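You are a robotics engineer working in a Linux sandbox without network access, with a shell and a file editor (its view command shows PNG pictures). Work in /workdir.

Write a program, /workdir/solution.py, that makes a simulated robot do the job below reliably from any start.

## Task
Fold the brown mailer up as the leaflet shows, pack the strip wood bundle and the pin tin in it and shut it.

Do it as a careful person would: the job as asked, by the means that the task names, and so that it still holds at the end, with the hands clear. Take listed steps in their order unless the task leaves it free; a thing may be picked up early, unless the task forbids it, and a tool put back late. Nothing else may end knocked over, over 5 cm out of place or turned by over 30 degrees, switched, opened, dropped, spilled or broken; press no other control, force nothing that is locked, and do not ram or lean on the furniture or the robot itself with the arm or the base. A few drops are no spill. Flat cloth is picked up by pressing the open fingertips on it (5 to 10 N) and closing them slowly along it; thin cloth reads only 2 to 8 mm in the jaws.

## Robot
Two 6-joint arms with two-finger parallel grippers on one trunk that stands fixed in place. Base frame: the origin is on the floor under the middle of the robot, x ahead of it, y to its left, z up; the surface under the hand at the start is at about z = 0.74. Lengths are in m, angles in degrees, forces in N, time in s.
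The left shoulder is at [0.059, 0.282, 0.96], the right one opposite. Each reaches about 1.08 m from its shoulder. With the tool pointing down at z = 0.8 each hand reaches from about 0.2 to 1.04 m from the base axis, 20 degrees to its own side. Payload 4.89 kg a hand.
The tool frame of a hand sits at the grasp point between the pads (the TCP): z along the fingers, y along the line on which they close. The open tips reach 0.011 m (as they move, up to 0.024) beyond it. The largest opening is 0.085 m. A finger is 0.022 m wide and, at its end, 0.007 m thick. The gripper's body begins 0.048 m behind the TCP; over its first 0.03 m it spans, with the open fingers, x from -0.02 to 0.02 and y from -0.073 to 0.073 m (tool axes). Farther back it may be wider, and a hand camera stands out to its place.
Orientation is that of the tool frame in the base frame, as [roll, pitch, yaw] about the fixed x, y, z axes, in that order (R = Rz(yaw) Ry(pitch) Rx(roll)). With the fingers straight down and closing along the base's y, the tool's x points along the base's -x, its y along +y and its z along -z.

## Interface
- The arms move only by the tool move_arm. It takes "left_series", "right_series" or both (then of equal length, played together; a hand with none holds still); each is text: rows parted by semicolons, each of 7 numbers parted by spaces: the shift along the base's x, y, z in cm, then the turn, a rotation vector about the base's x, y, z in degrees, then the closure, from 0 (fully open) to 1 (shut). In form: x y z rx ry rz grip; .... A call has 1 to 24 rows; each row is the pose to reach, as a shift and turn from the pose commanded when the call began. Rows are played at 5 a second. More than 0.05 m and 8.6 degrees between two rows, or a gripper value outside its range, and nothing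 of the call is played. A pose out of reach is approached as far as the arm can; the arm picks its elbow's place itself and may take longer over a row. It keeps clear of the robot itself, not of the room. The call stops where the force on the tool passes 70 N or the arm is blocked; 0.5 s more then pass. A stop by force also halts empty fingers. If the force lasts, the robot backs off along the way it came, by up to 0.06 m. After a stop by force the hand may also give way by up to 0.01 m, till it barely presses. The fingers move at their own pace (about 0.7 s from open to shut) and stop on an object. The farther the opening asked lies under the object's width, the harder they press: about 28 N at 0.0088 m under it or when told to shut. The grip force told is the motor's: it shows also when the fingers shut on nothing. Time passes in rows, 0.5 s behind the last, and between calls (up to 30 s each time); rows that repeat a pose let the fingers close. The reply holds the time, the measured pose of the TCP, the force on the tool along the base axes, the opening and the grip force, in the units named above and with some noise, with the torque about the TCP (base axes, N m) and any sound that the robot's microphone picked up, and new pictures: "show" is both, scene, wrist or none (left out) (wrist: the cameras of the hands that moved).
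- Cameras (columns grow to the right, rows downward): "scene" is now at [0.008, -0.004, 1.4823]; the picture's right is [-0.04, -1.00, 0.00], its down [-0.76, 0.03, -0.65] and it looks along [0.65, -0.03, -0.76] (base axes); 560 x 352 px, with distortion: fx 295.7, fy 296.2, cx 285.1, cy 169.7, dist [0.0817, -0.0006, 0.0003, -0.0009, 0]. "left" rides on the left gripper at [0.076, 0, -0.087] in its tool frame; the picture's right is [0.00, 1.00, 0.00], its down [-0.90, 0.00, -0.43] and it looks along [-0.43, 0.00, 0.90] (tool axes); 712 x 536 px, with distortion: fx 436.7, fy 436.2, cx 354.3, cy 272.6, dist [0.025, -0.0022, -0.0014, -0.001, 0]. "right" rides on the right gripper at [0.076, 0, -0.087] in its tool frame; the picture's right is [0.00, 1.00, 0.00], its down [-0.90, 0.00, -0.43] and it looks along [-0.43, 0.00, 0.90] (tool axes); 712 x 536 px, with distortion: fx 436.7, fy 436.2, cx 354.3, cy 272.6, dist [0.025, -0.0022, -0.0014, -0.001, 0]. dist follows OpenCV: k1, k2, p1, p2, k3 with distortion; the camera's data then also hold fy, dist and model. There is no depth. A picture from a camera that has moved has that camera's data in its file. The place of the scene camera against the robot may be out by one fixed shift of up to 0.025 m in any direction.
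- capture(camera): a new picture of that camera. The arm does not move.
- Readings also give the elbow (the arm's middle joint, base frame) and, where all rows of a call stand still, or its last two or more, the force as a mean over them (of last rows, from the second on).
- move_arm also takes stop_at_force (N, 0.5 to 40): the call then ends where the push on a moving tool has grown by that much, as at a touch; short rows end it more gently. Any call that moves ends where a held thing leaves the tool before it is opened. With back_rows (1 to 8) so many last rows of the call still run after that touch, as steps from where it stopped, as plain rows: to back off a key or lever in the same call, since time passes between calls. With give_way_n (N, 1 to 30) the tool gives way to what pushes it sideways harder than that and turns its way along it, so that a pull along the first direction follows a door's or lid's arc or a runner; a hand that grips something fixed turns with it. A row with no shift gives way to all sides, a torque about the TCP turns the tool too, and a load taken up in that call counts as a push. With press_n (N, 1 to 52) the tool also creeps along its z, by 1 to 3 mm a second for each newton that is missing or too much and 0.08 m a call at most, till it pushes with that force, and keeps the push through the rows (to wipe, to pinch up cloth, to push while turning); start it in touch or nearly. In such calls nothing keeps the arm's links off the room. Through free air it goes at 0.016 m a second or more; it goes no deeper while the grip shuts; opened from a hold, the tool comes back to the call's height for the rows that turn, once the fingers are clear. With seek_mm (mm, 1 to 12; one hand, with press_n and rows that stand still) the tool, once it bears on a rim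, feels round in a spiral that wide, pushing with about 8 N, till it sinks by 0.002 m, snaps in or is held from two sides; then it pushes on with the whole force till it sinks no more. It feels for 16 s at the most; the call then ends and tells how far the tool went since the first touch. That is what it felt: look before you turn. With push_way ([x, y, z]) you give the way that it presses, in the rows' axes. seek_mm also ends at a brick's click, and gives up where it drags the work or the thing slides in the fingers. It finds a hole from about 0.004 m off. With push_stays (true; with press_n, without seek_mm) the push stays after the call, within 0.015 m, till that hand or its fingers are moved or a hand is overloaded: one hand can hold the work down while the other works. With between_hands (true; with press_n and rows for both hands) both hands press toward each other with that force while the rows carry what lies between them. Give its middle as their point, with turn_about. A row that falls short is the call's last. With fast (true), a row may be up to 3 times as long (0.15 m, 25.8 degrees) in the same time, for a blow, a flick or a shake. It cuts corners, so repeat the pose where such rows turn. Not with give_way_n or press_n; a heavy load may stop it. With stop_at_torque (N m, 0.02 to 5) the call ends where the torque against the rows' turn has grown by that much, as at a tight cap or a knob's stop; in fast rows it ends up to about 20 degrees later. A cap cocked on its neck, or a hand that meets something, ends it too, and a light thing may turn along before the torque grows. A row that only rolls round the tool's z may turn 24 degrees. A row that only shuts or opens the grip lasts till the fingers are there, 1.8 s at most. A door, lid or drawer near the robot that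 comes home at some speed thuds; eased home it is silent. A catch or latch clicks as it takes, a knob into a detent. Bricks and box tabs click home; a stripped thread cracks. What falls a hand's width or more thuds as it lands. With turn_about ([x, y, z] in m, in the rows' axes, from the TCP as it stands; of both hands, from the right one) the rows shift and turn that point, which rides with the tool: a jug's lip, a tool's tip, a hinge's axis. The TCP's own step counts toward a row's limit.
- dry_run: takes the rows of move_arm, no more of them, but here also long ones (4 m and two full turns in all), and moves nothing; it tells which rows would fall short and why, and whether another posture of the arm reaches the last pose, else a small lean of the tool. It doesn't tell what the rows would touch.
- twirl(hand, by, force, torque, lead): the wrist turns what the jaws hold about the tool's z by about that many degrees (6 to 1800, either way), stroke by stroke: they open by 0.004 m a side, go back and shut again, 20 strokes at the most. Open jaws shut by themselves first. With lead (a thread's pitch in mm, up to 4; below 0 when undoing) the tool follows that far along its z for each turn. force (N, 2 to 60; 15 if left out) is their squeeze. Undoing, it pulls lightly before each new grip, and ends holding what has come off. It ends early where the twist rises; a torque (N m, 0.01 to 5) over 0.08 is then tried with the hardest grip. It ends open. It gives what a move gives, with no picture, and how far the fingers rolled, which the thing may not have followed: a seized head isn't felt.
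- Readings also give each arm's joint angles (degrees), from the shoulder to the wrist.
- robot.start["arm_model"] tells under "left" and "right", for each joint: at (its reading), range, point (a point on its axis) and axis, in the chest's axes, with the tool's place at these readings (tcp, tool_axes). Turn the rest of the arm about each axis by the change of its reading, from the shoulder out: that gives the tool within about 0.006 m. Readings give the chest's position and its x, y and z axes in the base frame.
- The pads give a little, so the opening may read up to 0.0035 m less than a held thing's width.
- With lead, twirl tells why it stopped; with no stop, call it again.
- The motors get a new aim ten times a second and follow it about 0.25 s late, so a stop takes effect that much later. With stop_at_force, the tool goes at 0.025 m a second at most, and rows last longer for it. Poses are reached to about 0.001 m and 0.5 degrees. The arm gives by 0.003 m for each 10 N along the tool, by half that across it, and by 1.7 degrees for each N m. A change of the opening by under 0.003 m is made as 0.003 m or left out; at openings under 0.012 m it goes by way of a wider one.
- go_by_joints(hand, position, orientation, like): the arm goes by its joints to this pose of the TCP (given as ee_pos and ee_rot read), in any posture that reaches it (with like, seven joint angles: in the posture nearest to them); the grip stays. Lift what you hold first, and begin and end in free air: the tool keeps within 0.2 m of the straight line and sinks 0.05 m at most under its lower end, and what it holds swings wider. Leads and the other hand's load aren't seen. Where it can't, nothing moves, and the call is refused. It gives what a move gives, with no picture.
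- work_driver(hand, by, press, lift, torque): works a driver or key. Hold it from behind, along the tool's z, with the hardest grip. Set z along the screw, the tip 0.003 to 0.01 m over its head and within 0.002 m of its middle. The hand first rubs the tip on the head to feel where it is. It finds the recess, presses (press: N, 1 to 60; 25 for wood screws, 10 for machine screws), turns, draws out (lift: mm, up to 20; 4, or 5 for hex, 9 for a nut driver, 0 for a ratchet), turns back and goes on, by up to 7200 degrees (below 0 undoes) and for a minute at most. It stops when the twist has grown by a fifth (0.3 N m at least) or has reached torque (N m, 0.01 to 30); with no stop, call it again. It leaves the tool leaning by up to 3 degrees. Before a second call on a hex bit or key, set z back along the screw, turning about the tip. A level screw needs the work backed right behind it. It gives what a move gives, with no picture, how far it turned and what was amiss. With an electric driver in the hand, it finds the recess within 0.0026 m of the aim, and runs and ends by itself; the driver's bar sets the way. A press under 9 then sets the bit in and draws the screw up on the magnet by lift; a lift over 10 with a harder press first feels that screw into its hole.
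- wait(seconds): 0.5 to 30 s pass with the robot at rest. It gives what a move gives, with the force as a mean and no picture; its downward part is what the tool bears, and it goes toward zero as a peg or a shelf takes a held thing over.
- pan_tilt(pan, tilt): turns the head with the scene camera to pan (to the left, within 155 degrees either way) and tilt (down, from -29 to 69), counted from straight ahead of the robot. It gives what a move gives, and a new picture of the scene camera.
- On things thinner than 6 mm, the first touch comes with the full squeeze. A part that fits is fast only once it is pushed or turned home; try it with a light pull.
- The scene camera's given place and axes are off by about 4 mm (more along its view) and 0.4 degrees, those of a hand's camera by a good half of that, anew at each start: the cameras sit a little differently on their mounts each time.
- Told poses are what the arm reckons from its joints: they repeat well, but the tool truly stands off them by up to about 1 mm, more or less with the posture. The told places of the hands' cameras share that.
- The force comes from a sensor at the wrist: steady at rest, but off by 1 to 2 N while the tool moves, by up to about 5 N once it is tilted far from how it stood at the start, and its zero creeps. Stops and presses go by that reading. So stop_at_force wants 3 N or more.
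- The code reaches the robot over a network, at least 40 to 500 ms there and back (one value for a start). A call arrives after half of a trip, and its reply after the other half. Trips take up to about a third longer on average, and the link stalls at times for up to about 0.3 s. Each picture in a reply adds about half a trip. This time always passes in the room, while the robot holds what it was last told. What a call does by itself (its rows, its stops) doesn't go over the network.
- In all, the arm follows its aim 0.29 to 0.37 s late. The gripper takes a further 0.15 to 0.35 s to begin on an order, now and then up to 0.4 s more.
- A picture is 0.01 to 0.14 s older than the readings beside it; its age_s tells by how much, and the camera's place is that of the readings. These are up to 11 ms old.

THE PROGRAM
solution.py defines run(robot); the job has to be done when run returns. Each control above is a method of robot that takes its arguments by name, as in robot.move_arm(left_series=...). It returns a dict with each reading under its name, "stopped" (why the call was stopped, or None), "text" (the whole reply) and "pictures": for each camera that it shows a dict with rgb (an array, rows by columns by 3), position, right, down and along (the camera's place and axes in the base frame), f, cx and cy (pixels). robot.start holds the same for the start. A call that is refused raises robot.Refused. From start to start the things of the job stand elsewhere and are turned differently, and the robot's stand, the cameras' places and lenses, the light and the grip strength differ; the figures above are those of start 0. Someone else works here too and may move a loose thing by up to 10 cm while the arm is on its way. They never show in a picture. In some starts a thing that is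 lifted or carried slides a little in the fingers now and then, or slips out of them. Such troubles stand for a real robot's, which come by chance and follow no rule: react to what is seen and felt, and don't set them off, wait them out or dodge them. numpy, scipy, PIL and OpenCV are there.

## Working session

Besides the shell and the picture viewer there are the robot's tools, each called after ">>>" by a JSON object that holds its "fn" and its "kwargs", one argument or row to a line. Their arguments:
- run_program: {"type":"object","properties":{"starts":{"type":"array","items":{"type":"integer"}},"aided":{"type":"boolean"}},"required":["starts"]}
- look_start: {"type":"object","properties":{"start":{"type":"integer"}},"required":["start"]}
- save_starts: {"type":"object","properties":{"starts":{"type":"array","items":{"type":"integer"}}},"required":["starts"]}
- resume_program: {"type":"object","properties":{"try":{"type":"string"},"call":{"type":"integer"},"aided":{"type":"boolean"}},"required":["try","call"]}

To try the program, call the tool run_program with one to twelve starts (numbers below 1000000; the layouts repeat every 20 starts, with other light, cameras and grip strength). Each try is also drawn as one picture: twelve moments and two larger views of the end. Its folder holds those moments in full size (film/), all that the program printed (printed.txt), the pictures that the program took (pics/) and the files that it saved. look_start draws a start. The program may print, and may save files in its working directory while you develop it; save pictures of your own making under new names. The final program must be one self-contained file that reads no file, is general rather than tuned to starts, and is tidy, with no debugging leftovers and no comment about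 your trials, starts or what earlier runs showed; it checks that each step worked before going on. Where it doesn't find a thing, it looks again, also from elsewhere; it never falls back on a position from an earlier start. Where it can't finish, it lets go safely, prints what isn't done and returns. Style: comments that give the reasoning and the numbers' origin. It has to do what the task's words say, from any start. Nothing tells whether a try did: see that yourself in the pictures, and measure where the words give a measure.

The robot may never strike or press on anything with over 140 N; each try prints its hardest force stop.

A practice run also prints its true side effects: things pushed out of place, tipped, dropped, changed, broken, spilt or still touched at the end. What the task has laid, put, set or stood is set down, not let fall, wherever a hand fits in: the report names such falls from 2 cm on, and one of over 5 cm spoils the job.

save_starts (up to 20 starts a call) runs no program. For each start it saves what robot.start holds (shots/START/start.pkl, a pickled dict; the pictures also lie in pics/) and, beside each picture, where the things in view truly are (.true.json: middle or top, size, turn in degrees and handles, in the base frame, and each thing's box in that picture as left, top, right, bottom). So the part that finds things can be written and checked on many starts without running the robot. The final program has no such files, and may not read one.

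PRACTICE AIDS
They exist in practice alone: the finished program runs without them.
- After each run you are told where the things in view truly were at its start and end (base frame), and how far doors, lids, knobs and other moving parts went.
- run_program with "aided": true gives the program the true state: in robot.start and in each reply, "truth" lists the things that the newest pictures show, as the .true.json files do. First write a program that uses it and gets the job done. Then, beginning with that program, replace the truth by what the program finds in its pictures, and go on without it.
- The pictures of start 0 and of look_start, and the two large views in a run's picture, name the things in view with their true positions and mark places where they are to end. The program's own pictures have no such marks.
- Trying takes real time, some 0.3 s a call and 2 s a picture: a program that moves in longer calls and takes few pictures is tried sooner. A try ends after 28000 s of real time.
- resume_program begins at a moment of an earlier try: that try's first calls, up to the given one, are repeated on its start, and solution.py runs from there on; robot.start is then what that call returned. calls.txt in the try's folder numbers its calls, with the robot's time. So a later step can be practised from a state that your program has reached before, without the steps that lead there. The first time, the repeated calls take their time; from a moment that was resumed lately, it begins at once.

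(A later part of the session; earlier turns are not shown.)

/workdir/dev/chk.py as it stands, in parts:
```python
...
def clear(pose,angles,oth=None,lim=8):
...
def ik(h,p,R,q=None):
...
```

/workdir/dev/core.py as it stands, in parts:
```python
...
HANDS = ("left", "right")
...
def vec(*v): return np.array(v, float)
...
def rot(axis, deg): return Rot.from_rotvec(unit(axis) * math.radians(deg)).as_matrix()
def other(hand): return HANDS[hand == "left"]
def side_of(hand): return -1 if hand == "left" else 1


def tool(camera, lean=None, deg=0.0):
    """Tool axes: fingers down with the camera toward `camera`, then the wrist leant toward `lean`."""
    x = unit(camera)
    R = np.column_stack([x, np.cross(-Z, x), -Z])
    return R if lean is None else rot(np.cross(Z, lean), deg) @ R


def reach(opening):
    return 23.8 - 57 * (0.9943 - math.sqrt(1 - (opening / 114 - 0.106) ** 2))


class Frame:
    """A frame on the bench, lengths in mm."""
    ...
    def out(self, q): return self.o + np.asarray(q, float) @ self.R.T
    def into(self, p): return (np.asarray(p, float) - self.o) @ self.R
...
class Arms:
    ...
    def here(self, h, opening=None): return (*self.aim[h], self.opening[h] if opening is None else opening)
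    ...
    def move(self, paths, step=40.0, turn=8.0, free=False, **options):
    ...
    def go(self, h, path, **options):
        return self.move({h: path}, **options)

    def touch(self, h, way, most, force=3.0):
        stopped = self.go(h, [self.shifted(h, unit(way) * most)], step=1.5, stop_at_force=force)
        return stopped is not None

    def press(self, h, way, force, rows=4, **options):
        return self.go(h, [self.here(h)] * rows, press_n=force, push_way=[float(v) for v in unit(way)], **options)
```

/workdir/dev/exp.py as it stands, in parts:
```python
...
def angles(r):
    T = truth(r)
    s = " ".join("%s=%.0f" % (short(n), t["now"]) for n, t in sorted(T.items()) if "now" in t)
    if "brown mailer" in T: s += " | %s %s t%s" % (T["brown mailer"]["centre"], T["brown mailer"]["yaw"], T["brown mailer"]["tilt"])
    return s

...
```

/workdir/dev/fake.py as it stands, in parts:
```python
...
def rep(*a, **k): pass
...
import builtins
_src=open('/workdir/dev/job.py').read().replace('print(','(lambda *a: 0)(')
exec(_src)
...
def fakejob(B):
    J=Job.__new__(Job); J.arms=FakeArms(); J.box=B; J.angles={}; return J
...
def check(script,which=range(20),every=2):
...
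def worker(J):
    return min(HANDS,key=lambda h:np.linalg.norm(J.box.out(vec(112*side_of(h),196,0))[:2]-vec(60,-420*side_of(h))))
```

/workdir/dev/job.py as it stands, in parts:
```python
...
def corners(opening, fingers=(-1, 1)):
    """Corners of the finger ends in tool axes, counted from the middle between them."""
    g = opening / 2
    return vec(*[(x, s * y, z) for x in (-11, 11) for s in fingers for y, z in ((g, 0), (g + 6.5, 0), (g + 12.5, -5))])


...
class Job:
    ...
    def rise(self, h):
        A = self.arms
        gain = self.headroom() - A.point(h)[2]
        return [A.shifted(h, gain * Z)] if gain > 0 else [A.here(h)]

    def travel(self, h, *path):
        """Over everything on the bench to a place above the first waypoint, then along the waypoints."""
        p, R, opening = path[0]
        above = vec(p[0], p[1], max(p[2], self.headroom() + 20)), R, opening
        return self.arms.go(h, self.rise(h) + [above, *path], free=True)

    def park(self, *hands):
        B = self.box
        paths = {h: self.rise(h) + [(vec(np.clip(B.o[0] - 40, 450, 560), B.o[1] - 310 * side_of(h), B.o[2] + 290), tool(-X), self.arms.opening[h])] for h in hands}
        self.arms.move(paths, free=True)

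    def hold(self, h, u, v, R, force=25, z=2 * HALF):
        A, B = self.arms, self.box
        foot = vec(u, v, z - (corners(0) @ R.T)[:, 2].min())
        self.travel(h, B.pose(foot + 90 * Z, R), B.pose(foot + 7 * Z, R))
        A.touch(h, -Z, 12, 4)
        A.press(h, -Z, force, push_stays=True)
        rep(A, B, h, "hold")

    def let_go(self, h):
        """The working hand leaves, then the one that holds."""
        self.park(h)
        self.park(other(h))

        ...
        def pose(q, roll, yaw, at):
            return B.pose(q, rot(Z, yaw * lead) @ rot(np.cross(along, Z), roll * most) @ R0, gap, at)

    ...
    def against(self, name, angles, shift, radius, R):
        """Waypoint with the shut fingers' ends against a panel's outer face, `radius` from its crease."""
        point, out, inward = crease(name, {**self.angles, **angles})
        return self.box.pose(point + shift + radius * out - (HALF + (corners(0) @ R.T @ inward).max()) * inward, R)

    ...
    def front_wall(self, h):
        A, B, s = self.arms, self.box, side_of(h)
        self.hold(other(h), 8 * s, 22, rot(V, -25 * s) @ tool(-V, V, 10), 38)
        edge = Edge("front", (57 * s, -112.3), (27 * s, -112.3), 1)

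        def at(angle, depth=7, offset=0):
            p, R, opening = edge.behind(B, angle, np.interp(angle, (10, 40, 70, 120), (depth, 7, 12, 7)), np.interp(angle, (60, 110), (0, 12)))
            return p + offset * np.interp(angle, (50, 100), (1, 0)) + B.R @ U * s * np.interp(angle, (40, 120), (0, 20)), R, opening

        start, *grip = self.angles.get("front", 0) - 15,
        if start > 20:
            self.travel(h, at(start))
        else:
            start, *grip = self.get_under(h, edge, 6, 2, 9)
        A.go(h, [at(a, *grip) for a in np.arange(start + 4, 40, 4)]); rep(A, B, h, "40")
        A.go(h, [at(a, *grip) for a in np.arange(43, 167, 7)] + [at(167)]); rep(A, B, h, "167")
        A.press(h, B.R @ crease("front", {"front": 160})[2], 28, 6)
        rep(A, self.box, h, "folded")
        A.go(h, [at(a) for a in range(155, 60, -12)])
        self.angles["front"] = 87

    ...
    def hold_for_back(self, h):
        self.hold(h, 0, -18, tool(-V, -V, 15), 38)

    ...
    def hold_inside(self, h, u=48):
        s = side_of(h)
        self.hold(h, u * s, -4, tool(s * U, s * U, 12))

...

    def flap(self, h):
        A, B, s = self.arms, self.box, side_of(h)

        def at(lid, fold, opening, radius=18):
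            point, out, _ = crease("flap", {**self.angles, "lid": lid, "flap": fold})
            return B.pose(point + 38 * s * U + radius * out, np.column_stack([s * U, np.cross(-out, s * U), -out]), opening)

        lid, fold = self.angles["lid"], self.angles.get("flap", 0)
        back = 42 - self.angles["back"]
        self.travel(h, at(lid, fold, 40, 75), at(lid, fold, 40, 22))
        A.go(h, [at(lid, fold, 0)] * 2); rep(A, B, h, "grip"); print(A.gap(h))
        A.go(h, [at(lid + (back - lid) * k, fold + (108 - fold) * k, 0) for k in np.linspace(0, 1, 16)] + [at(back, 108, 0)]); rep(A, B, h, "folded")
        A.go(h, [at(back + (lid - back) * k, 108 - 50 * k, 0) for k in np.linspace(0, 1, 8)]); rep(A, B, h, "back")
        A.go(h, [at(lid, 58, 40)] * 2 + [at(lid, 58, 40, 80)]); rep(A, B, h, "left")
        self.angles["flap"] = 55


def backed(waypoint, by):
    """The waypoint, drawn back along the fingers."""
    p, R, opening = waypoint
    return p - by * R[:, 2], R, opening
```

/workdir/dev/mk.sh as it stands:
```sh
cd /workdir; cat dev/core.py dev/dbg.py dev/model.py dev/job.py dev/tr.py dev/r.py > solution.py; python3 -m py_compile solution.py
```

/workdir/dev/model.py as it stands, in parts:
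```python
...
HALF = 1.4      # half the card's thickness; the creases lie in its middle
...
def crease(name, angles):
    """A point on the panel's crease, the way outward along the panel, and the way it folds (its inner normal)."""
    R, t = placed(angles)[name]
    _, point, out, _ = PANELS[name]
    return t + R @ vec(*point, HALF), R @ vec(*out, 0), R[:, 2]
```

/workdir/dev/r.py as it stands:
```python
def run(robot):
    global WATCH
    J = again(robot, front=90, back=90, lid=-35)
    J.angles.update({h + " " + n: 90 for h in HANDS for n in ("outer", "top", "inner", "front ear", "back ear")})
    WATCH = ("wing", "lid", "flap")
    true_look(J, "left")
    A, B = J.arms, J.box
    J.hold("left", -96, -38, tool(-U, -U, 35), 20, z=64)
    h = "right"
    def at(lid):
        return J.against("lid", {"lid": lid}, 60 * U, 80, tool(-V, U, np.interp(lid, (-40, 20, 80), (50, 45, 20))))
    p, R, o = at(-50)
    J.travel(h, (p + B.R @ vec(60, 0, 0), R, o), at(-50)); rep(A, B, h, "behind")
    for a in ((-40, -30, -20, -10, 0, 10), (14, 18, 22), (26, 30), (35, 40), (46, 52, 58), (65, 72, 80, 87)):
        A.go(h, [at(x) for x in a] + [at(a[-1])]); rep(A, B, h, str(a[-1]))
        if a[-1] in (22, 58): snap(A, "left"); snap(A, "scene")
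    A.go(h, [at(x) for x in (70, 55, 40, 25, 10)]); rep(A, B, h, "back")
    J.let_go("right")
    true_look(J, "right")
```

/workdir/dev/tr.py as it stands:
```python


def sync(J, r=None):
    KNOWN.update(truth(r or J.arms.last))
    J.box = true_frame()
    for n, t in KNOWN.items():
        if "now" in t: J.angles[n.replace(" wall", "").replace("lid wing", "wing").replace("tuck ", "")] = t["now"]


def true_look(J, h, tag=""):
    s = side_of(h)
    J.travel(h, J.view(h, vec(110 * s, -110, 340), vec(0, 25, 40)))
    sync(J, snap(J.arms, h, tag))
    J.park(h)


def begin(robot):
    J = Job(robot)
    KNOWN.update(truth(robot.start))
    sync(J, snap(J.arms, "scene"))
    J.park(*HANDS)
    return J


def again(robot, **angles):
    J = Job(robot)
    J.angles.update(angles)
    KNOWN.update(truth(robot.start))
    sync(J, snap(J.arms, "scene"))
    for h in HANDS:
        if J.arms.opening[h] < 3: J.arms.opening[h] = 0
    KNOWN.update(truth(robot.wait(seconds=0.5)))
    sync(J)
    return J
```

```bash
cd /workdir; cat > tmp/c4.py <<'E'
exec(open('/workdir/dev/fake.py').read())
J=fakejob(O); J.angles={h+" "+n:90 for h in HANDS for n in ("outer","top","inner","front ear","back ear")}
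J.angles.update({"front":90,"back":90,"left wing":76,"right wing":76,"lid":-35})
B=Frame([651,-135,740],-86)
for lid in (-50,-35,-10,20,50,87):
    w=J.against("lid",{"lid":lid},60*U,80,tool(-V,U,np.interp(lid,(-40,20,80),(50,45,20))))
    print(lid,clear(w,{**J.angles,"lid":max(lid,-35)}),ik("right",B.out(w[0]),B.R@w[1])[0].round())
E
python3 tmp/c4.py
python3 - <<'E'
s=open('/workdir/dev/r.py').read()
s=s.replace('20 * U, 80, rot(V, 25) @ tool(U, V, np.interp(lid, (-40, 0, 40), (45, 30, 0))))','60 * U, 80, tool(-V, U, np.interp(lid, (-40, 20, 80), (50, 45, 20))))')
s=s.replace('    J.travel(h, backed(at(-55), 0)[:1] + at(-55)[1:]) if False else None\n','').replace("vec(90, 30, 0)","vec(60, 0, 0)")
open('/workdir/dev/r.py','w').write(s)
E
sh dev/mk.sh
```

```text
-50 lid:link-1 | flap:link1 | right wing:link2 [ -8.  45.   0.  79. 111.  41. -18.]
-35 lid:tip3,fing-8,link7 | flap:fing-7,link0 | right wing:fing-3 [ -8.  42.   0.  82. 110.  42. -18.]
-10 lid:tip1,fing-2 | flap:fing-3,link-1 | right wing:fing-0 [ -8.  37.   0.  87. 111.  44. -18.]
20 lid:tip1,fing0 | flap:fing7 | right wing:fing4 [ -8.  31.   0.  95. 114.  46. -17.]
50 lid:tip0,fing1 [ -5.  26.   0. 102. 123.  58. -11.]
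87 lid:tip0,fing3 | flap:tip7,fing8 [ -0.  27.   0. 107. 133.  70.  -4.]
```

>>> {"fn": "resume_program", "kwargs": {
  "try": "034_start4",
  "call": 198,
  "aided": true
}}

```text
start 4: the program ran to its end; ended at 521 s after 25 calls; force stops 0; side effects: none; picture: runs/036_start4/film.png
truly, at the start (base frame, m): brown mailer middle [0.635, -0.137, 0.741], turned -92.0 degrees; strip wood bundle middle [0.724, 0.182, 0.749], turned 26.0 degrees; brown mailer inside top [0.639, -0.137, 0.743], turned -92.0 degrees; pin tin middle [0.698, -0.461, 0.749], turned -95.0 degrees; brown mailer left inner wall middle [0.643, 0.056, 0.741], turned to -0.0 degrees (shut 90.0, open 0.0); brown mailer left wall top middle [0.641, 0.023, 0.741], turned to -0.0 degrees (shut 90.0, open 0.0); brown mailer left outer wall middle [0.64, -0.011, 0.741], turned to -0.0 degrees (shut 90.0, open 0.0); brown mailer left back ear middle [0.72, -0.025, 0.741], turned to 0.0 degrees (shut 90.0, open 0.0); brown mailer left front ear middle [0.559, -0.019, 0.741], turned to -0.0 degrees (shut 90.0, open 0.0); brown mailer right inner wall middle [0.628, -0.33, 0.741], turned to -0.0 degrees (shut 90.0, open 0.0); brown mailer right wall top middle [0.63, -0.298, 0.741], turned to -0.0 degrees (shut 90.0, open 0.0); brown mailer right outer wall middle [0.631, -0.264, 0.741], turned to -0.0 degrees (shut 90.0, open 0.0); brown mailer left lid wing middle [0.802, -0.037, 0.741], turned to 0.0 degrees (shut 90.0, open 0.0); brown mailer right front ear middle [0.551, -0.249, 0.741], turned to -0.0 degrees (shut 90.0, open 0.0); brown mailer right back ear middle [0.712, -0.255, 0.741], turned to 0.0 degrees (shut 90.0, open 0.0); brown mailer back wall middle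 [0.718, -0.14, 0.741], turned to -0.0 degrees (shut 90.0, open 0.0)
truly, at the end (base frame, m): brown mailer middle [0.579, -0.148, 0.741], turned -113.0 degrees; strip wood bundle middle [0.724, 0.182, 0.749], turned 26.0 degrees; brown mailer inside top [0.583, -0.15, 0.743], turned -113.0 degrees; pin tin middle [0.698, -0.461, 0.749], turned -95.0 degrees; brown mailer right lid wing middle [0.565, -0.239, 0.85], turned to 77.6 degrees (shut 90.0, open 0.0); brown mailer left lid wing middle [0.637, -0.074, 0.85], turned to 74.7 degrees (shut 90.0, open 0.0); brown mailer right wall top middle [0.543, -0.233, 0.802], turned to 94.4 degrees (shut 90.0, open 0.0); brown mailer tuck flap middle [0.613, -0.163, 0.928], turned to -0.6 degrees (shut 90.0, open 0.0); brown mailer left wall top middle [0.616, -0.063, 0.802], turned to 93.8 degrees (shut 90.0, open 0.0); brown mailer left front ear middle [0.589, -0.052, 0.771], turned to 89.4 degrees (shut 90.0, open 0.0); brown mailer right outer wall middle [0.541, -0.236, 0.772], turned to 89.6 degrees (shut 90.0, open 0.0); brown mailer left outer wall middle [0.618, -0.06, 0.772], turned to 89.6 degrees (shut 90.0, open 0.0); brown mailer left inner wall middle [0.615, -0.067, 0.772], turned to 85.5 degrees (shut 90.0, open 0.0); brown mailer right inner wall middle [0.544, -0.23, 0.772], turned to 84.9 degrees (shut 90.0, open 0.0); brown mailer lid middle [0.62, -0.166, 0.852], turned to 5.2 degrees (shut 90.0, open 0.0); brown mailer front wall middle [0.532, -0.128, 0.772], turned to 89.5 degrees (shut 90.0, open 0.0)
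truly, parts that move: brown mailer left inner wall turns from 90 (shut) to 0 (open) degrees: -0 at the start, -0 to 85.5 on the way, 85.5 at the end; brown mailer left wall top turns from 90 (shut) to 0 (open) degrees: -0 at the start, -0 to 94.6 on the way, 93.8 at the end; brown mailer left outer wall turns from 90 (shut) to 0 (open) degrees: -0 at the start, -0 to 90.4 on the way, 89.6 at the end; brown mailer left back ear turns from 90 (shut) to 0 (open) degrees: 0 at the start, 0 to 89.5 on the way, 89.5 at the end; brown mailer left front ear turns from 90 (shut) to 0 (open) degrees: -0 at the start, -0 to 90.1 on the way, 89.4 at the end; brown mailer right inner wall turns from 90 (shut) to 0 (open) degrees: -0 at the start, -0 to 84.9 on the way, 84.9 at the end; brown mailer right wall top turns from 90 (shut) to 0 (open) degrees: -0 at the start, -0 to 94.4 on the way, 94.4 at the end; brown mailer right outer wall turns from 90 (shut) to 0 (open) degrees: -0 at the start, -0 to 89.6 on the way, 89.6 at the end
  SNAP  scene FW=89 LIW=85 LLW=75 LOW=90 LWT=95 LID=-35 RFE=89 RIW=85 RLW=78 ROW=90 RWT=94 TF=-1 | [0.651, -0.135, 0.741] -86.0 t0
  SNAP  left BW=90 FW=89 LFE=89 LIW=85 LLW=75 LOW=90 LWT=95 LID=-35 RIW=85 RLW=78 RWT=94 TF=-1 | [0.651, -0.135, 0.741] -86.0 t0
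hold    l -96.6 -37.5 62.4 F -2.9 -1.7 18.5 LLW=75 LID=-35 TF=-1
behind  r 60.3 124.9 100.4 F 0.5 1.8 1.7 LLW=75 LID=-33 RLW=78 TF=-1
10      r 61.9 52.0 145.9 F 4.7 6.3 4.9 LLW=75 LID=-2 RLW=78 TF=-12
22      r 59.6 33.6 141.4 F -2.1 1.7 0.2 LLW=75 LID=6 RLW=78
  SNAP  left BW=91 FW=89 LIW=85 LLW=75 LOW=90 LWT=94 LID=6 RBE=90 RIW=85 RLW=78 RWT=94 | [0.639, -0.144, 0.742] -93.0 t0
  SNAP  scene BW=91 FW=89 LIW=85 LLW=75 LOW=90 LWT=94 LID=6 RBE=90 RIW=85 RLW=78 RWT=94 | [0.639, -0.144, 0.742] -93.0 t0
30      r 59.4 22.8 138.2 F -3.1 1.4 1.1 LLW=75 LID=14 RLW=78
40      r 59.8 9.9 131.8 F -1.7 3.6 2.7 LLW=75 LID=21 RLW=78
58      r 59.4 -11.1 112.1 F -1.6 0.4 0.3 LLW=75 LID=8 RLW=78
  SNAP  left BW=91 FW=90 LFE=89 LIW=86 LLW=75 LOW=90 LWT=94 LID=8 RIW=85 RLW=78 RWT=94 | [0.601, -0.154, 0.741] -110.0 t0
  SNAP  scene BW=91 FW=90 LFE=89 LIW=86 LLW=75 LOW=90 LWT=94 LID=8 RIW=85 RLW=78 RWT=94 | [0.601, -0.154, 0.741] -110.0 t0
87      r 59.3 -28.0 69.8 F -1.4 0.1 0.3 LLW=75 LID=6 RLW=78
back    r 59.2 50.6 142.8 F -2.7 0.1 1.1 LLW=75 LID=5 RLW=78
  SNAP  right BW=91 FW=90 LBE=90 LIW=86 LLW=75 LWT=94 LID=5 RIW=85 RLW=78 ROW=90 RWT=94 | [0.579, -0.148, 0.741] -113.0 t0
```

```bash
cd /workdir
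python3 - <<'E'
s=open('dev/job.py').read()
s=s.replace('''        foot = vec(u, v, z - (corners(0) @ R.T)[:, 2].min())
''','''        ends = corners(0) @ R.T
        foot = vec(u, v, z) - ends[np.argsort(ends[:, 2])[:2]].mean(0)
''')
s=s.replace("self.hold(other(h), 8 * s, 22, rot(V, -25 * s) @ tool(-V, V, 10), 38)","self.hold(other(h), 2 * s, 22, rot(V, -25 * s) @ tool(-V, V, 10), 38)")
s=s.replace("self.hold(h, 0, -18, tool(-V, -V, 15), 38)","self.hold(h, 0, -28.6, tool(-V, -V, 15), 38)")
s=s.replace("self.hold(h, u * s, -4, tool(s * U, s * U, 12))","self.hold(h, (u + 11) * s, -4, tool(s * U, s * U, 12))")
old=s[s.index('    def flap(self, h):'):s.index('def backed(')]
new='''    def hold_front(self, h):
        s = side_of(h)
        self.hold(h, 25 * s, -56, rot(U, 8) @ tool(-V, s * U, 38), 25, z=62)

    def hold_side(self, h):
        s = side_of(h)
        self.hold(h, 92.5 * s, 0, tool(-V, s * U, 38), 25, z=64)

    def flap(self, h, most=115):
        A, B, s = self.arms, self.box, side_of(h)

        def at(lid, fold):
            return self.against("flap", {"lid": lid, "flap": fold}, 30 * s * U, np.interp(fold, (0, 60), (46, 40)), tool(-V, s * U, 35))

        lid = self.angles["lid"]
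        self.travel(h, at(lid - 12, 0)); rep(A, B, h, "behind")
        A.go(h, [at(a, 0) for a in np.arange(lid - 5, 21, 5)] + [at(21, 0)]); rep(A, B, h, "stop")
        A.go(h, [at(21, f) for f in np.arange(8, 61, 8)]); rep(A, B, h, "56")
        A.go(h, [at(21, f) for f in np.linspace(64, most, 8)] + [at(21, most)]); rep(A, B, h, "folded")
        A.go(h, [at(21, f) for f in np.linspace(most, 30, 8)] + [at(10, 20)]); rep(A, B, h, "left")
        self.angles.update(lid=5, flap=58)

    def wings_in(self, h):
        A, B, s = self.arms, self.box, side_of(h)
        gap = 58

        def drive(lid, lean=45, back=0, up=0):
            ridge = crease("flap", {**self.angles, "lid": lid})[0]
            R = rot(Z, -20 * s) @ tool(-V, s * U, lean)
            upper = vec(0, s * gap / 2, reach(gap)) * [1, np.sign(-R[0, 1]), 1]
            return B.pose(ridge + (41 + back) * s * U + (1 + up + back) * Z, R, gap, upper)

        def poke(lid, back=0):
            point, out, _ = crease("lid", {**self.angles, "lid": lid})
            inward = crease("lid", {**self.angles, "lid": lid})[2]
            return B.pose(point + 58 * out + 27 * inward - (90 + back) * s * U, rot(Z, 20 * s) @ tool(-V, -s * U, 45))

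        lid = self.angles["lid"]
        A.move({h: self.rise(h) + [drive(lid, back=80), drive(lid, back=25)], other(h): self.rise(other(h)) + [backed(poke(lid, 25), 110), poke(lid, 25)]}, free=True)
        A.move({h: [drive(lid, up=6)], other(h): [poke(lid, 3)]}, step=5); rep(A, B, h, "near")
        for lids in ([lid] * 2, np.linspace(lid, 18, 6), np.linspace(21, 36, 6)):
            A.move({h: [drive(a) for a in lids], other(h): [poke(a) for a in lids]}); rep(A, B, h, "%.0f" % lids[-1])
        A.move({h: [drive(40)], other(h): [poke(36, 30), backed(poke(36, 30), 60)]}); rep(A, B, h, "40")
        A.go(h, [drive(a, np.interp(a, (40, 70), (45, 12))) for a in range(44, 81, 4)]); rep(A, B, h, "80")
        A.go(h, [drive(a, 12, up=6) for a in range(70, 20, -8)] + [drive(22, 12, up=30)]); rep(A, B, h, "left")
        self.angles.update({"lid": 42, "left wing": 88, "right wing": 88})

    def tuck(self, h):
        A, B, s = self.arms, self.box, side_of(h)

        def at(lid, opening, lean, up=0):
            point, out, inward = crease("lid", {**self.angles, "lid": lid})
            R = tool(s * U, -V, lean)
            rear = vec(0, np.sign(R[1, 1]) * opening / 2, reach(opening))
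            return B.pose(point + 72 * out - HALF * inward + 15 * s * U + up * Z, R, opening, rear)

        lid = self.angles["lid"]
        self.travel(h, at(lid - 5, 85, 8, 8)); rep(A, B, h, "over")
        A.go(h, [at(a, 85, 12) for a in np.linspace(lid, 51, 5)]); rep(A, B, h, "51")
        for openings in ((79, 73, 67, 61), (55, 49, 43), (39, 35, 31, 31)):
            A.go(h, [at(51, o, 12) for o in openings]); rep(A, B, h, str(openings[-1]))
        A.go(h, [at(a, 31, 12 + a - 51) for a in np.arange(54, 68, 3)]); rep(A, B, h, "66")
        A.go(h, [at(66, o, 27) for o in (37, 43)] + [at(68, 50, 20), at(70, 56, 12), at(72, 56, 4)]); rep(A, B, h, "72")
        A.go(h, [at(a, 56, 0) for a in range(75, 88, 3)]); rep(A, B, h, "87")
        A.press(h, -Z, 12, 8); rep(A, B, h, "home")
        A.go(h, [at(a, 56, 0, 3) for a in range(88, 60, -4)]); rep(A, B, h, "left")


'''
s=s.replace(old,new)
open('dev/job.py','w').write(s)
E
cat > tmp/c4.py <<'E'
exec(open('/workdir/dev/fake.py').read())
def state(J):
    J.angles={h+" "+n:90 for h in HANDS for n in ("outer","top","inner","front ear","back ear")}
    J.angles.update({"front":90,"back":90,"left wing":76,"right wing":76,"lid":-35})
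B=Frame([600,-100,740],-90)
def show(J,tag,guess,every=3):
    for k,(t,poses,moved) in enumerate(J.arms.log):
        if t!=tag or k%every: continue
        P={h:(B.into(p),B.R.T@R,o) for h,(p,R,o) in poses.items()}
        for h in moved:
            tip=P[h][0]+P[h][1][:,2]*reach(P[h][2])
            if tip[2]<235: 
                a=guess(tip,h)
                print(tag,h[0],tip.round(),int(P[h][2]),a,clear(P[h],{**J.angles,**a},P[other(h)],4))
J=fakejob(B); state(J); J.park(*HANDS)
J.arms.tag='hf'; J.hold_front('left')
hp=J.arms.here('left'); hp=(B.into(hp[0]),B.R.T@hp[1],0)
for f in (0,40,70,100,130): print('holder',f,clear(hp,{**J.angles,'lid':21,'flap':f}))
def at(lid,fold): 
    J.box=O; w=J.against("flap", {"lid": lid, "flap": fold}, 30*U, np.interp(fold, (0, 60), (46, 40)), tool(-V, U, 35)); J.box=B; return w
for l,f in ((-47,0),(-20,0),(21,0),(21,40),(21,80),(21,115),(21,140)): print(l,f,clear(at(l,f),{**J.angles,'lid':max(l,-35),'flap':f},hp))
J.arms.tag='flap'; J.flap('right'); J.let_go('right')
J.arms.tag='wings'; J.wings_in('right')
def g(tip,h):
    if h=='right': return {'lid':int(np.degrees(np.arctan2(51.5-tip[1]-7,tip[2]+20-62))),'left wing':90,'right wing':90}
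    return {'lid':int(np.degrees(np.arctan2(51.5-tip[1],tip[2]-62))-25),'left wing':90,'right wing':90}
show(J,'wings',g,2)
J.let_go('right'); J.arms.tag='hs'; J.hold_side('left')
hp=J.arms.here('left'); hp=(B.into(hp[0]),B.R.T@hp[1],0)
for l in (25,40,60,90): print('holder',l,clear(hp,{**J.angles,'lid':l,'flap':60}))
E
python3 tmp/c4.py
```

```text
holder 0 front:tip-1,fing-0 | flap:box7
holder 40 front:tip-1,fing-0 | flap:palm8,base3,box-12
holder 70 front:tip-1,fing-0 | flap:link1,knuckle1,palm-3,box1
holder 100 front:tip-1,fing-0 | flap:link5,palm2
holder 130 front:tip-1,fing-0
-47 0 other link167
-20 0 flap:tip2,fing-1 | other box142
21 0 flap:tip0,fing0 | other link71
21 40 flap:tip1,fing1 | other link51
21 80 flap:tip1,fing1 | other link46
21 115 flap:tip1,fing1 | other link49
21 140 lid:link8 | flap:tip0,fing0,link5 | right wing:link7 | other link53
wings l [-257.  -26.  234.] 0 {'lid': 0, 'left wing': 90, 'right wing': 90} other link422
wings r [188.  14. 235.] 58 {'lid': 9, 'left wing': 90, 'right wing': 90} other fing369
wings l [-222.  -17.  214.] 0 {'lid': 0, 'left wing': 90, 'right wing': 90} other fing369
wings r [140.  36. 222.] 58 {'lid': 2, 'left wing': 90, 'right wing': 90} other fing299
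wings l [-188.   -7.  195.] 0 {'lid': -1, 'left wing': 90, 'right wing': 90} other tip299
wings r [ 85.  36. 167.] 58 {'lid': 3, 'left wing': 90, 'right wing': 90} other fing195
wings l [-139.   11.  144.] 0 {'lid': 1, 'left wing': 90, 'right wing': 90} other tip195
wings r [ 82.  36. 164.] 58 {'lid': 4, 'left wing': 90, 'right wing': 90} other fing169
wings l [-111.   20.  118.] 0 {'lid': 4, 'left wing': 90, 'right wing': 90} other tip169
wings r [ 75.  36. 158.] 58 {'lid': 4, 'left wing': 90, 'right wing': 90} other fing152
wings l [-102.   20.  118.] 0 {'lid': 4, 'left wing': 90, 'right wing': 90} other tip152
wings r [ 67.  36. 153.] 58 {'lid': 4, 'left wing': 90, 'right wing': 90} right wing:tip-1,fing1 | other fing135
wings l [-93.  20. 118.] 0 {'lid': 4, 'left wing': 90, 'right wing': 90} left wing:tip-0,fing-1 | other tip135
wings r [ 60.  36. 148.] 58 {'lid': 4, 'left wing': 90, 'right wing': 90} flap:tip-0,fing2 | right wing:tip-4,fing-4 | other fing127
wings l [-93.  20. 118.] 0 {'lid': 4, 'left wing': 90, 'right wing': 90} left wing:tip-0,fing-1 | other tip127
wings r [ 60.  36. 142.] 58 {'lid': 4, 'left wing': 90, 'right wing': 90} lid:tip-0,fing3 | flap:tip-3,fing-2 | right wing:tip-3,fing-4 | other fing122
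wings l [-90.  20. 118.] 0 {'lid': 4, 'left wing': 90, 'right wing': 90} left wing:tip-2,fing-3 | other tip122
wings r [ 60.  31. 141.] 58 {'lid': 7, 'left wing': 90, 'right wing': 90} lid:tip-1,fing3 | flap:tip-3,fing-1 | right wing:tip-3,fing-4 | other fing122
wings l [-90.  17. 116.] 0 {'lid': 7, 'left wing': 90, 'right wing': 90} left wing:tip-2,fing-3 | other tip122
wings r [ 60.  23. 139.] 58 {'lid': 12, 'left wing': 90, 'right wing': 90} lid:tip-1,fing3 | flap:tip-2,fing-1 | right wing:tip-4,fing-4 | other fing122
wings l [-90.  12. 113.] 0 {'lid': 12, 'left wing': 90, 'right wing': 90} left wing:tip-2,fing-3 | other tip122
wings r [ 60.  14. 137.] 58 {'lid': 17, 'left wing': 90, 'right wing': 90} lid:tip-1,fing3 | flap:tip-2,fing0 | right wing:tip-3,fing-4 | other fing122
wings l [-90.   8. 109.] 0 {'lid': 17, 'left wing': 90, 'right wing': 90} left wing:tip-3,fing-3 | other tip122
wings r [ 60.   4. 133.] 58 {'lid': 23, 'left wing': 90, 'right wing': 90} lid:tip-1,fing2 | flap:tip-1,fing1 | right wing:tip-3,fing-4 | other fing122
wings l [-90.   3. 104.] 0 {'lid': 23, 'left wing': 90, 'right wing': 90} left wing:tip-3,fing-3 | other tip122
wings r [ 60.  -5. 129.] 58 {'lid': 29, 'left wing': 90, 'right wing': 90} lid:tip-1,fing2 | flap:tip-1,fing2 | right wing:tip-3,fing-4 | other fing122
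wings l [-90.  -1.  99.] 0 {'lid': 29, 'left wing': 90, 'right wing': 90} left wing:tip-2,fing-2 | other tip122
wings r [ 60. -14. 123.] 58 {'lid': 35, 'left wing': 90, 'right wing': 90} lid:tip-1,fing2 | flap:tip-1,fing2 | right wing:tip-4,fing-3 | other fing122
wings l [-90.  -4.  93.] 0 {'lid': 35, 'left wing': 90, 'right wing': 90} left wing:tip-2,fing-3 | other tip122
wings r [ 60. -19. 119.] 58 {'lid': 39, 'left wing': 90, 'right wing': 90} lid:tip-1,fing2 | flap:tip-1,fing2 | right wing:tip-4,fing-2 | other fing165
wings l [-140.  -12.  114.] 0 {'lid': 25, 'left wing': 90, 'right wing': 90} other tip165
wings r [ 62. -25. 116.] 58 {'lid': 43, 'left wing': 90, 'right wing': 90} lid:tip-1,fing2 | flap:tip-1,fing2 | right wing:tip-2,fing2 | other fing183
wings r [ 64. -35. 109.] 58 {'lid': 49, 'left wing': 90, 'right wing': 90} lid:tip-3,fing-0 | flap:tip-3,fing-0 | other fing181
wings r [ 66. -44. 101.] 58 {'lid': 55, 'left wing': 90, 'right wing': 90} lid:tip-3,fing-3 | flap:tip-3,fing-3 | other tip181
wings r [ 67. -50.  93.] 58 {'lid': 61, 'left wing': 90, 'right wing': 90} lid:tip-0,fing-5 | flap:tip-3,fing-5 | other fing176
wings r [ 68. -54.  81.] 58 {'lid': 68, 'left wing': 90, 'right wing': 90} lid:tip1,fing-7 | flap:tip-3,fing-7 | other fing170
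wings r [ 68. -51.  97.] 58 {'lid': 60, 'left wing': 90, 'right wing': 90} lid:tip-0,fing-4 | flap:tip-4,fing-4 | other fing174
wings r [ 68. -38. 121.] 58 {'lid': 46, 'left wing': 90, 'right wing': 90} lid:tip-4,fing-0 | flap:tip-4,fing-0 | other fing178
wings r [ 68. -19. 141.] 58 {'lid': 32, 'left wing': 90, 'right wing': 90} lid:tip-0 | flap:tip-0 | other fing178
wings r [ 68.   5. 155.] 58 {'lid': 19, 'left wing': 90, 'right wing': 90} lid:tip4 | flap:tip0 | other fing182
holder 25 left outer:tip2,fing3 | left top:tip1,fing3 | left inner:tip3,fing8 | left wing:tip-4,fing-5
holder 40 left outer:tip2,fing3 | left top:tip1,fing3 | left inner:tip3,fing8 | left wing:tip-3,fing-5
holder 60 lid:tip7,fing-1 | left outer:tip2,fing3 | left top:tip1,fing3 | left inner:tip3,fing8 | left wing:tip-3,fing-4
holder 90 lid:tip5 | left outer:tip2,fing3 | left top:tip1,fing3 | left inner:tip3,fing8 | left wing:tip5
```

```bash
cd /workdir; python3 - <<'E'
s=open('dev/job.py').read()
old=s[s.index('    def hold(self, h, u, v'):s.index('    def let_go')]
new='''    def hold(self, h, u, v, R, force=25, z=None, opening=0):
        A, B = self.arms, self.box
        foot = vec(u, v, z or 2 * HALF - (corners(0) @ R.T)[:, 2].min())
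        self.travel(h, B.pose(foot + 40 * Z if z else foot + 90 * Z, R, opening), B.pose(foot + 7 * Z, R, opening))
        A.touch(h, -Z, 12, 4)
        A.press(h, -Z, force, push_stays=True)
        rep(A, B, h, "hold")

'''
s=s.replace(old,new)
s=s.replace("self.hold(other(h), 2 * s, 22,","self.hold(other(h), 8 * s, 22,").replace("self.hold(h, 0, -28.6,","self.hold(h, 0, -18,").replace("self.hold(h, (u + 11) * s,","self.hold(h, u * s,")
s=s.replace("self.hold(h, 25 * s, -56, rot(U, 8) @ tool(-V, s * U, 38), 25, z=62)","self.hold(h, 45 * s, -54, tool(-V, -V, 22), 25, 62, 45)")
s=s.replace("self.hold(h, 92.5 * s, 0, tool(-V, s * U, 38), 25, z=64)","self.hold(h, 101.5 * s, 0, tool(s * U, s * U, 10), 25, 63, 60)")
open('dev/job.py','w').write(s)
t=open('tmp/c4.py').read()
t=t.replace("hp=(B.into(hp[0]),B.R.T@hp[1],0)","hp=(B.into(hp[0]),B.R.T@hp[1],hp[2])").replace("show(J,'wings',g,2)","")
t+='''
J.angles.update(flap=58); J.arms.tag='tuck'; J.tuck('right')
def g(tip,h): return {'lid':60}
for k,(t,poses,moved) in enumerate(J.arms.log):
    if t=='tuck' and k%3==0:
        P={h:(B.into(p),B.R.T@R,o) for h,(p,R,o) in poses.items()}; p,R,o=P['right']
        rear=p+R@vec(0,np.sign(R[1,1])*o/2,reach(o)); lid=np.degrees(np.arctan2(51.5-rear[1],rear[2]-62.2))+1
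        if rear[2]<140: print(int(lid),int(o),[(f,clear(P['right'],{**J.angles,'lid':lid,'flap':f},None,2)) for f in ((58,) if o>80 else (90,) if lid>66 or o>40 else (110,))],clear(P['right'],{},P['left'],-99))
def script(J):
    state(J); w=worker(J); A=J.arms
    A.tag='hf'; J.hold_front(other(w)); A.tag='flap'; J.flap(w); J.let_go(w); A.tag='wings'; J.wings_in(w); J.let_go(w); A.tag='hs'; J.hold_side(other(w)); A.tag='tuck'; J.tuck(w)
check(script,[4,2,5],4)
'''
open('tmp/c4.py','w').write(t)
E
python3 tmp/c4.py
```

```text
holder 0 front:tip-0,fing5
holder 40 front:tip-0,fing5 | flap:box8
holder 70 front:tip-0,fing5
holder 100 front:tip-0,fing5
holder 130 front:tip-0,fing5
-47 0 other box163
-20 0 flap:tip2,fing-1 | other box145
21 0 flap:tip0,fing0 | other box68
21 40 flap:tip1,fing1 | other box49
21 80 flap:tip1,fing1 | other link37
21 115 flap:tip1,fing1 | other link37
21 140 lid:link8 | flap:tip0,fing0,link5 | right wing:link7 | other link46
holder 25 lid:fing7,palm8 | left outer:tip1,fing6 | left top:tip1,fing6 | left inner:tip2,fing7 | left front ear:tip3 | left back ear:tip3 | left wing:tip4,fing5,link8,palm7
holder 40 lid:fing6,palm8 | left outer:tip1,fing6 | left top:tip1,fing6 | left inner:tip2,fing7 | left front ear:tip3 | left back ear:tip3 | left wing:tip4,fing5,palm7
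holder 60 lid:tip6,fing6,link8 | left outer:tip1,fing6 | left top:tip1,fing6 | left inner:tip2,fing7 | left front ear:tip3 | left back ear:tip3 | left wing:tip3,fing4
holder 90 lid:tip5 | left outer:tip1,fing6 | left top:tip1,fing6 | left inner:tip2,fing7 | left front ear:tip3 | left back ear:tip3 | left wing:tip5
41 85 [(58, 'lid:tip-0')] other box31
48 85 [(58, 'lid:tip-0')] other box33
50 73 [(90, 'lid:tip-0')] other box32
50 55 [(90, 'lid:tip-0')] other box30
50 39 [(110, 'lid:tip-0')] other box29
50 31 [(110, 'lid:tip-0 | flap:tip-1,fing2')] other box30
59 31 [(110, 'lid:tip-0 | flap:tip-1,fing2')] other box34
65 37 [(110, 'lid:tip-0')] other box44
69 56 [(90, 'lid:tip-0')] other box32
77 56 [(90, 'lid:tip-0')] other box24
86 56 [(90, 'lid:tip-0')] other box23
86 56 [(90, 'lid:tip-0')] other box23
86 56 [(90, 'lid:tip-0')] other box23
85 56 [(90, 'lid:tip-0')] other box23
73 56 [(90, 'lid:tip0')] other box25
61 56 [(90, 'lid:tip0')] other box27
park         elbow 85@2,85@4,85@5 limit 80@2 sing 90@2 low 382@5 arms 454@2
hf           elbow 90@4,95@2,101@5 limit 67@4 sing 77@4 low 164@5 arms 287@4
flap         elbow 75@4,80@5,84@2 limit 67@4 sing 55@4 low 204@4 arms 89@5
wings        elbow 94@2,99@4,102@5 limit 73@2 sing 46@5 low 161@2 arms 242@4
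hs           elbow 76@2,79@4,85@5 limit 69@2 sing 80@2 low 172@4 arms 358@4
tuck         elbow 97@5,102@2,104@4 limit 63@5 sing 73@5 low 179@2 arms 52@2
```

```bash
cd /workdir; cat > dev/r.py <<'E'
def run(robot):
    global WATCH
    J = again(robot, front=90, back=90, lid=-35)
    J.angles.update({h + " " + n: 90 for h in HANDS for n in ("outer", "top", "inner", "front ear", "back ear")})
    WATCH = ("wing", "lid", "flap")
    true_look(J, "left")
    J.hold_front("left")
    J.flap("right")
    J.let_go("right")
    true_look(J, "left")
    J.wings_in("right")
    J.let_go("right")
    true_look(J, "left")
    J.hold_side("left")
    J.tuck("right")
    J.let_go("right")
    true_look(J, "left")
E
sh dev/mk.sh
```

```text
(no output)
```

>>> {"fn": "resume_program", "kwargs": {
  "try": "034_start4",
  "call": 198,
  "aided": true
}}

```text
start 4: the program ran to its end; ended at 589 s after 52 calls; force stops 0; side effects: none; picture: runs/037_start4/film.png
truly, at the start (base frame, m): brown mailer middle [0.635, -0.137, 0.741], turned -92.0 degrees; strip wood bundle middle [0.724, 0.182, 0.749], turned 26.0 degrees; brown mailer inside top [0.639, -0.137, 0.743], turned -92.0 degrees; pin tin middle [0.698, -0.461, 0.749], turned -95.0 degrees; brown mailer left inner wall middle [0.643, 0.056, 0.741], turned to -0.0 degrees (shut 90.0, open 0.0); brown mailer left wall top middle [0.641, 0.023, 0.741], turned to -0.0 degrees (shut 90.0, open 0.0); brown mailer left outer wall middle [0.64, -0.011, 0.741], turned to -0.0 degrees (shut 90.0, open 0.0); brown mailer left back ear middle [0.72, -0.025, 0.741], turned to 0.0 degrees (shut 90.0, open 0.0); brown mailer left front ear middle [0.559, -0.019, 0.741], turned to -0.0 degrees (shut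 90.0, open 0.0); brown mailer right inner wall middle [0.628, -0.33, 0.741], turned to -0.0 degrees (shut 90.0, open 0.0); brown mailer right wall top middle [0.63, -0.298, 0.741], turned to -0.0 degrees (shut 90.0, open 0.0); brown mailer right outer wall middle [0.631, -0.264, 0.741], turned to -0.0 degrees (shut 90.0, open 0.0); brown mailer left lid wing middle [0.802, -0.037, 0.741], turned to 0.0 degrees (shut 90.0, open 0.0); brown mailer right front ear middle [0.551, -0.249, 0.741], turned to -0.0 degrees (shut 90.0, open 0.0); brown mailer right back ear middle [0.712, -0.255, 0.741], turned to 0.0 degrees (shut 90.0, open 0.0); brown mailer back wall middle [0.718, -0.14, 0.741], turned to -0.0 degrees (shut 90.0, open 0.0)
truly, at the end (base frame, m): brown mailer middle [0.661, -0.131, 0.741], turned -84.0 degrees; strip wood bundle middle [0.724, 0.182, 0.749], turned 26.0 degrees; brown mailer inside top [0.665, -0.131, 0.743], turned -84.0 degrees; pin tin middle [0.698, -0.461, 0.749], turned -95.0 degrees; brown mailer left lid wing middle [0.651, -0.046, 0.815], turned to 88.1 degrees (shut 90.0, open 0.0); brown mailer left wall top middle [0.652, -0.039, 0.802], turned to 94.0 degrees (shut 90.0, open 0.0); brown mailer right lid wing middle [0.668, -0.216, 0.815], turned to 88.1 degrees (shut 90.0, open 0.0); brown mailer right wall top middle [0.67, -0.223, 0.802], turned to 94.8 degrees (shut 90.0, open 0.0); brown mailer left front ear middle [0.623, -0.042, 0.77], turned to 89.4 degrees (shut 90.0, open 0.0); brown mailer tuck flap middle [0.609, -0.136, 0.873], turned to 13.5 degrees (shut 90.0, open 0.0); brown mailer left outer wall middle [0.651, -0.035, 0.772], turned to 89.6 degrees (shut 90.0, open 0.0); brown mailer left inner wall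 middle [0.652, -0.042, 0.772], turned to 85.3 degrees (shut 90.0, open 0.0); brown mailer right outer wall middle [0.67, -0.227, 0.772], turned to 89.6 degrees (shut 90.0, open 0.0); brown mailer right inner wall middle [0.669, -0.219, 0.772], turned to 84.5 degrees (shut 90.0, open 0.0); brown mailer lid middle [0.673, -0.13, 0.832], turned to 54.1 degrees (shut 90.0, open 0.0); brown mailer front wall middle [0.61, -0.136, 0.772], turned to 90.4 degrees (shut 90.0, open 0.0)
truly, parts that move: brown mailer left inner wall turns from 90 (shut) to 0 (open) degrees: -0 at the start, -0 to 85.3 on the way, 85.3 at the end; brown mailer left wall top turns from 90 (shut) to 0 (open) degrees: -0 at the start, -0 to 95 on the way, 94 at the end; brown mailer left outer wall turns from 90 (shut) to 0 (open) degrees: -0 at the start, -0 to 90.5 on the way, 89.6 at the end; brown mailer left back ear turns from 90 (shut) to 0 (open) degrees: 0 at the start, 0 to 0 on the way, 0 at the end; brown mailer left front ear turns from 90 (shut) to 0 (open) degrees: -0 at the start, -0 to 90.2 on the way, 89.4 at the end; brown mailer right inner wall turns from 90 (shut) to 0 (open) degrees: -0 at the start, -0 to 84.9 on the way, 84.5 at the end; brown mailer right wall top turns from 90 (shut) to 0 (open) degrees: -0 at the start, -0 to 95.1 on the way, 94.8 at the end; brown mailer right outer wall turns from 90 (shut) to 0 (open) degrees: -0 at the start, -0 to 89.6 on the way, 89.6 at the end
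OW=90 LWT=95 LID=-35 RFE=89 RIW=85 RLW=78 ROW=90 RWT=94 TF=-1 | [0.651, -0.135, 0.741] -86.0 t0
  SNAP  left BW=90 FW=89 LFE=89 LIW=85 LLW=75 LOW=90 LWT=95 LID=-35 RIW=85 RLW=78 RWT=94 TF=-1 | [0.651, -0.135, 0.741] -86.0 t0
hold    l -44.4 -53.2 61.1 F -1.7 -2.3 23.6 LLW=75 LID=-35
behind  r 29.3 169.5 148.5 F -1.7 0.1 0.5 LLW=75 LID=-35 RLW=78 TF=-1
stop    r 29.7 11.3 202.6 F -2.3 1.3 0.3 LLW=75 LID=17 RLW=78 TF=1
56      r 29.6 -22.3 173.5 F -2.4 1.8 5.1 LLW=75 LID=22 RLW=78 TF=46
folded  r 29.8 -20.8 136.6 F -2.2 -1.1 6.1 LLW=74 LID=21 RLW=77 TF=111
left    r 29.2 22.9 204.8 F -1.6 0.4 0.3 LLW=74 LID=5 RLW=77 TF=57
STOP stopped in row 3 (left hand): the held thing left the tool; the commanded p
  SNAP  left BW=91 FW=90 LFE=90 LIW=84 LLW=74 LOW=90 LWT=95 LID=5 RIW=84 RLW=77 RWT=95 TF=57 | [0.651, -0.135, 0.742] -86.0 t0
near    r 60.1 34.2 146.9 F -0.9 -0.2 1.9 LLW=95 LID=5 RLW=100 TF=57
5       r 58.8 34.2 144.4 F -3.6 -0.5 7.8 LLW=99 LID=10 RLW=110 TF=82
18      r 60.1 11.9 136.5 F -2.7 -0.2 3.4 LLW=100 LID=18 RLW=97 TF=69
36      r 60.2 -15.5 123.0 F -2.7 -0.4 4.1 LLW=100 LID=34 RLW=95 TF=59
40      r 60.1 -20.9 118.7 F -1.9 -0.6 3.9 LLW=87 LID=38 RLW=93 TF=59
80      r 67.9 -57.5 72.8 F 0.0 0.7 2.0 LLW=89 LID=80 RLW=89 TF=57
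left    r 67.8 2.4 178.2 F -0.6 -0.3 0.0 LLW=88 LID=42 RLW=88 TF=57
  SNAP  left BW=91 FW=90 LFE=90 LIW=84 LLW=88 LOW=90 LWT=95 LID=42 RIW=84 RLW=88 RWT=95 TF=57 | [0.653, -0.132, 0.742] -87.0 t0
hold    l -100.3 1.1 61.5 F -0.9 -3.6 23.8 LLW=88 LID=42 RLW=88 TF=57
over    r 14.5 -36.4 121.6 F -0.4 -0.1 0.1 LLW=88 LID=42 RLW=88 TF=57
51      r 14.8 -47.1 99.0 F -0.3 0.3 1.7 LLW=88 LID=50 RLW=88 TF=57
61      r 15.0 -33.6 103.4 F -0.2 4.5 2.4 LLW=88 LID=44 RLW=88 TF=69
43      r 15.1 -24.1 107.0 F 0.0 2.4 6.1 LLW=87 LID=36 RLW=87 TF=79
31      r 15.0 -18.7 109.3 F 0.0 0.7 9.5 LLW=86 LID=33 RLW=86 TF=84
66      r 14.9 -28.5 90.5 F -0.7 -1.3 11.0 LLW=88 LID=47 RLW=88 TF=84
72      r 15.0 -45.8 88.1 F 1.9 -5.2 12.1 LLW=88 LID=64 RLW=88 TF=38
87      r 16.4 -53.0 68.3 F 5.9 -13.4 7.1 LLW=89 LID=92 RLW=89 TF=-11
home    r 16.9 -53.8 65.2 F 7.9 -16.3 11.0 LLW=89 LID=92 RLW=89 TF=-12
left    r 16.4 -46.0 97.7 F 6.4 -12.3 5.1 LLW=89 LID=73 RLW=88 TF=9
STOP stopped in row 3 (right hand): the held thing left the tool; the commanded 
STOP stopped in row 3 (left hand): the held thing left the tool; the commanded p
  SNAP  left BW=89 FW=90 LFE=89 LIW=85 LLW=88 LOW=90 LWT=94 LID=54 RIW=84 RLW=88 RWT=95 TF=14 | [0.661, -0.131, 0.741] -84.0 t0
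```

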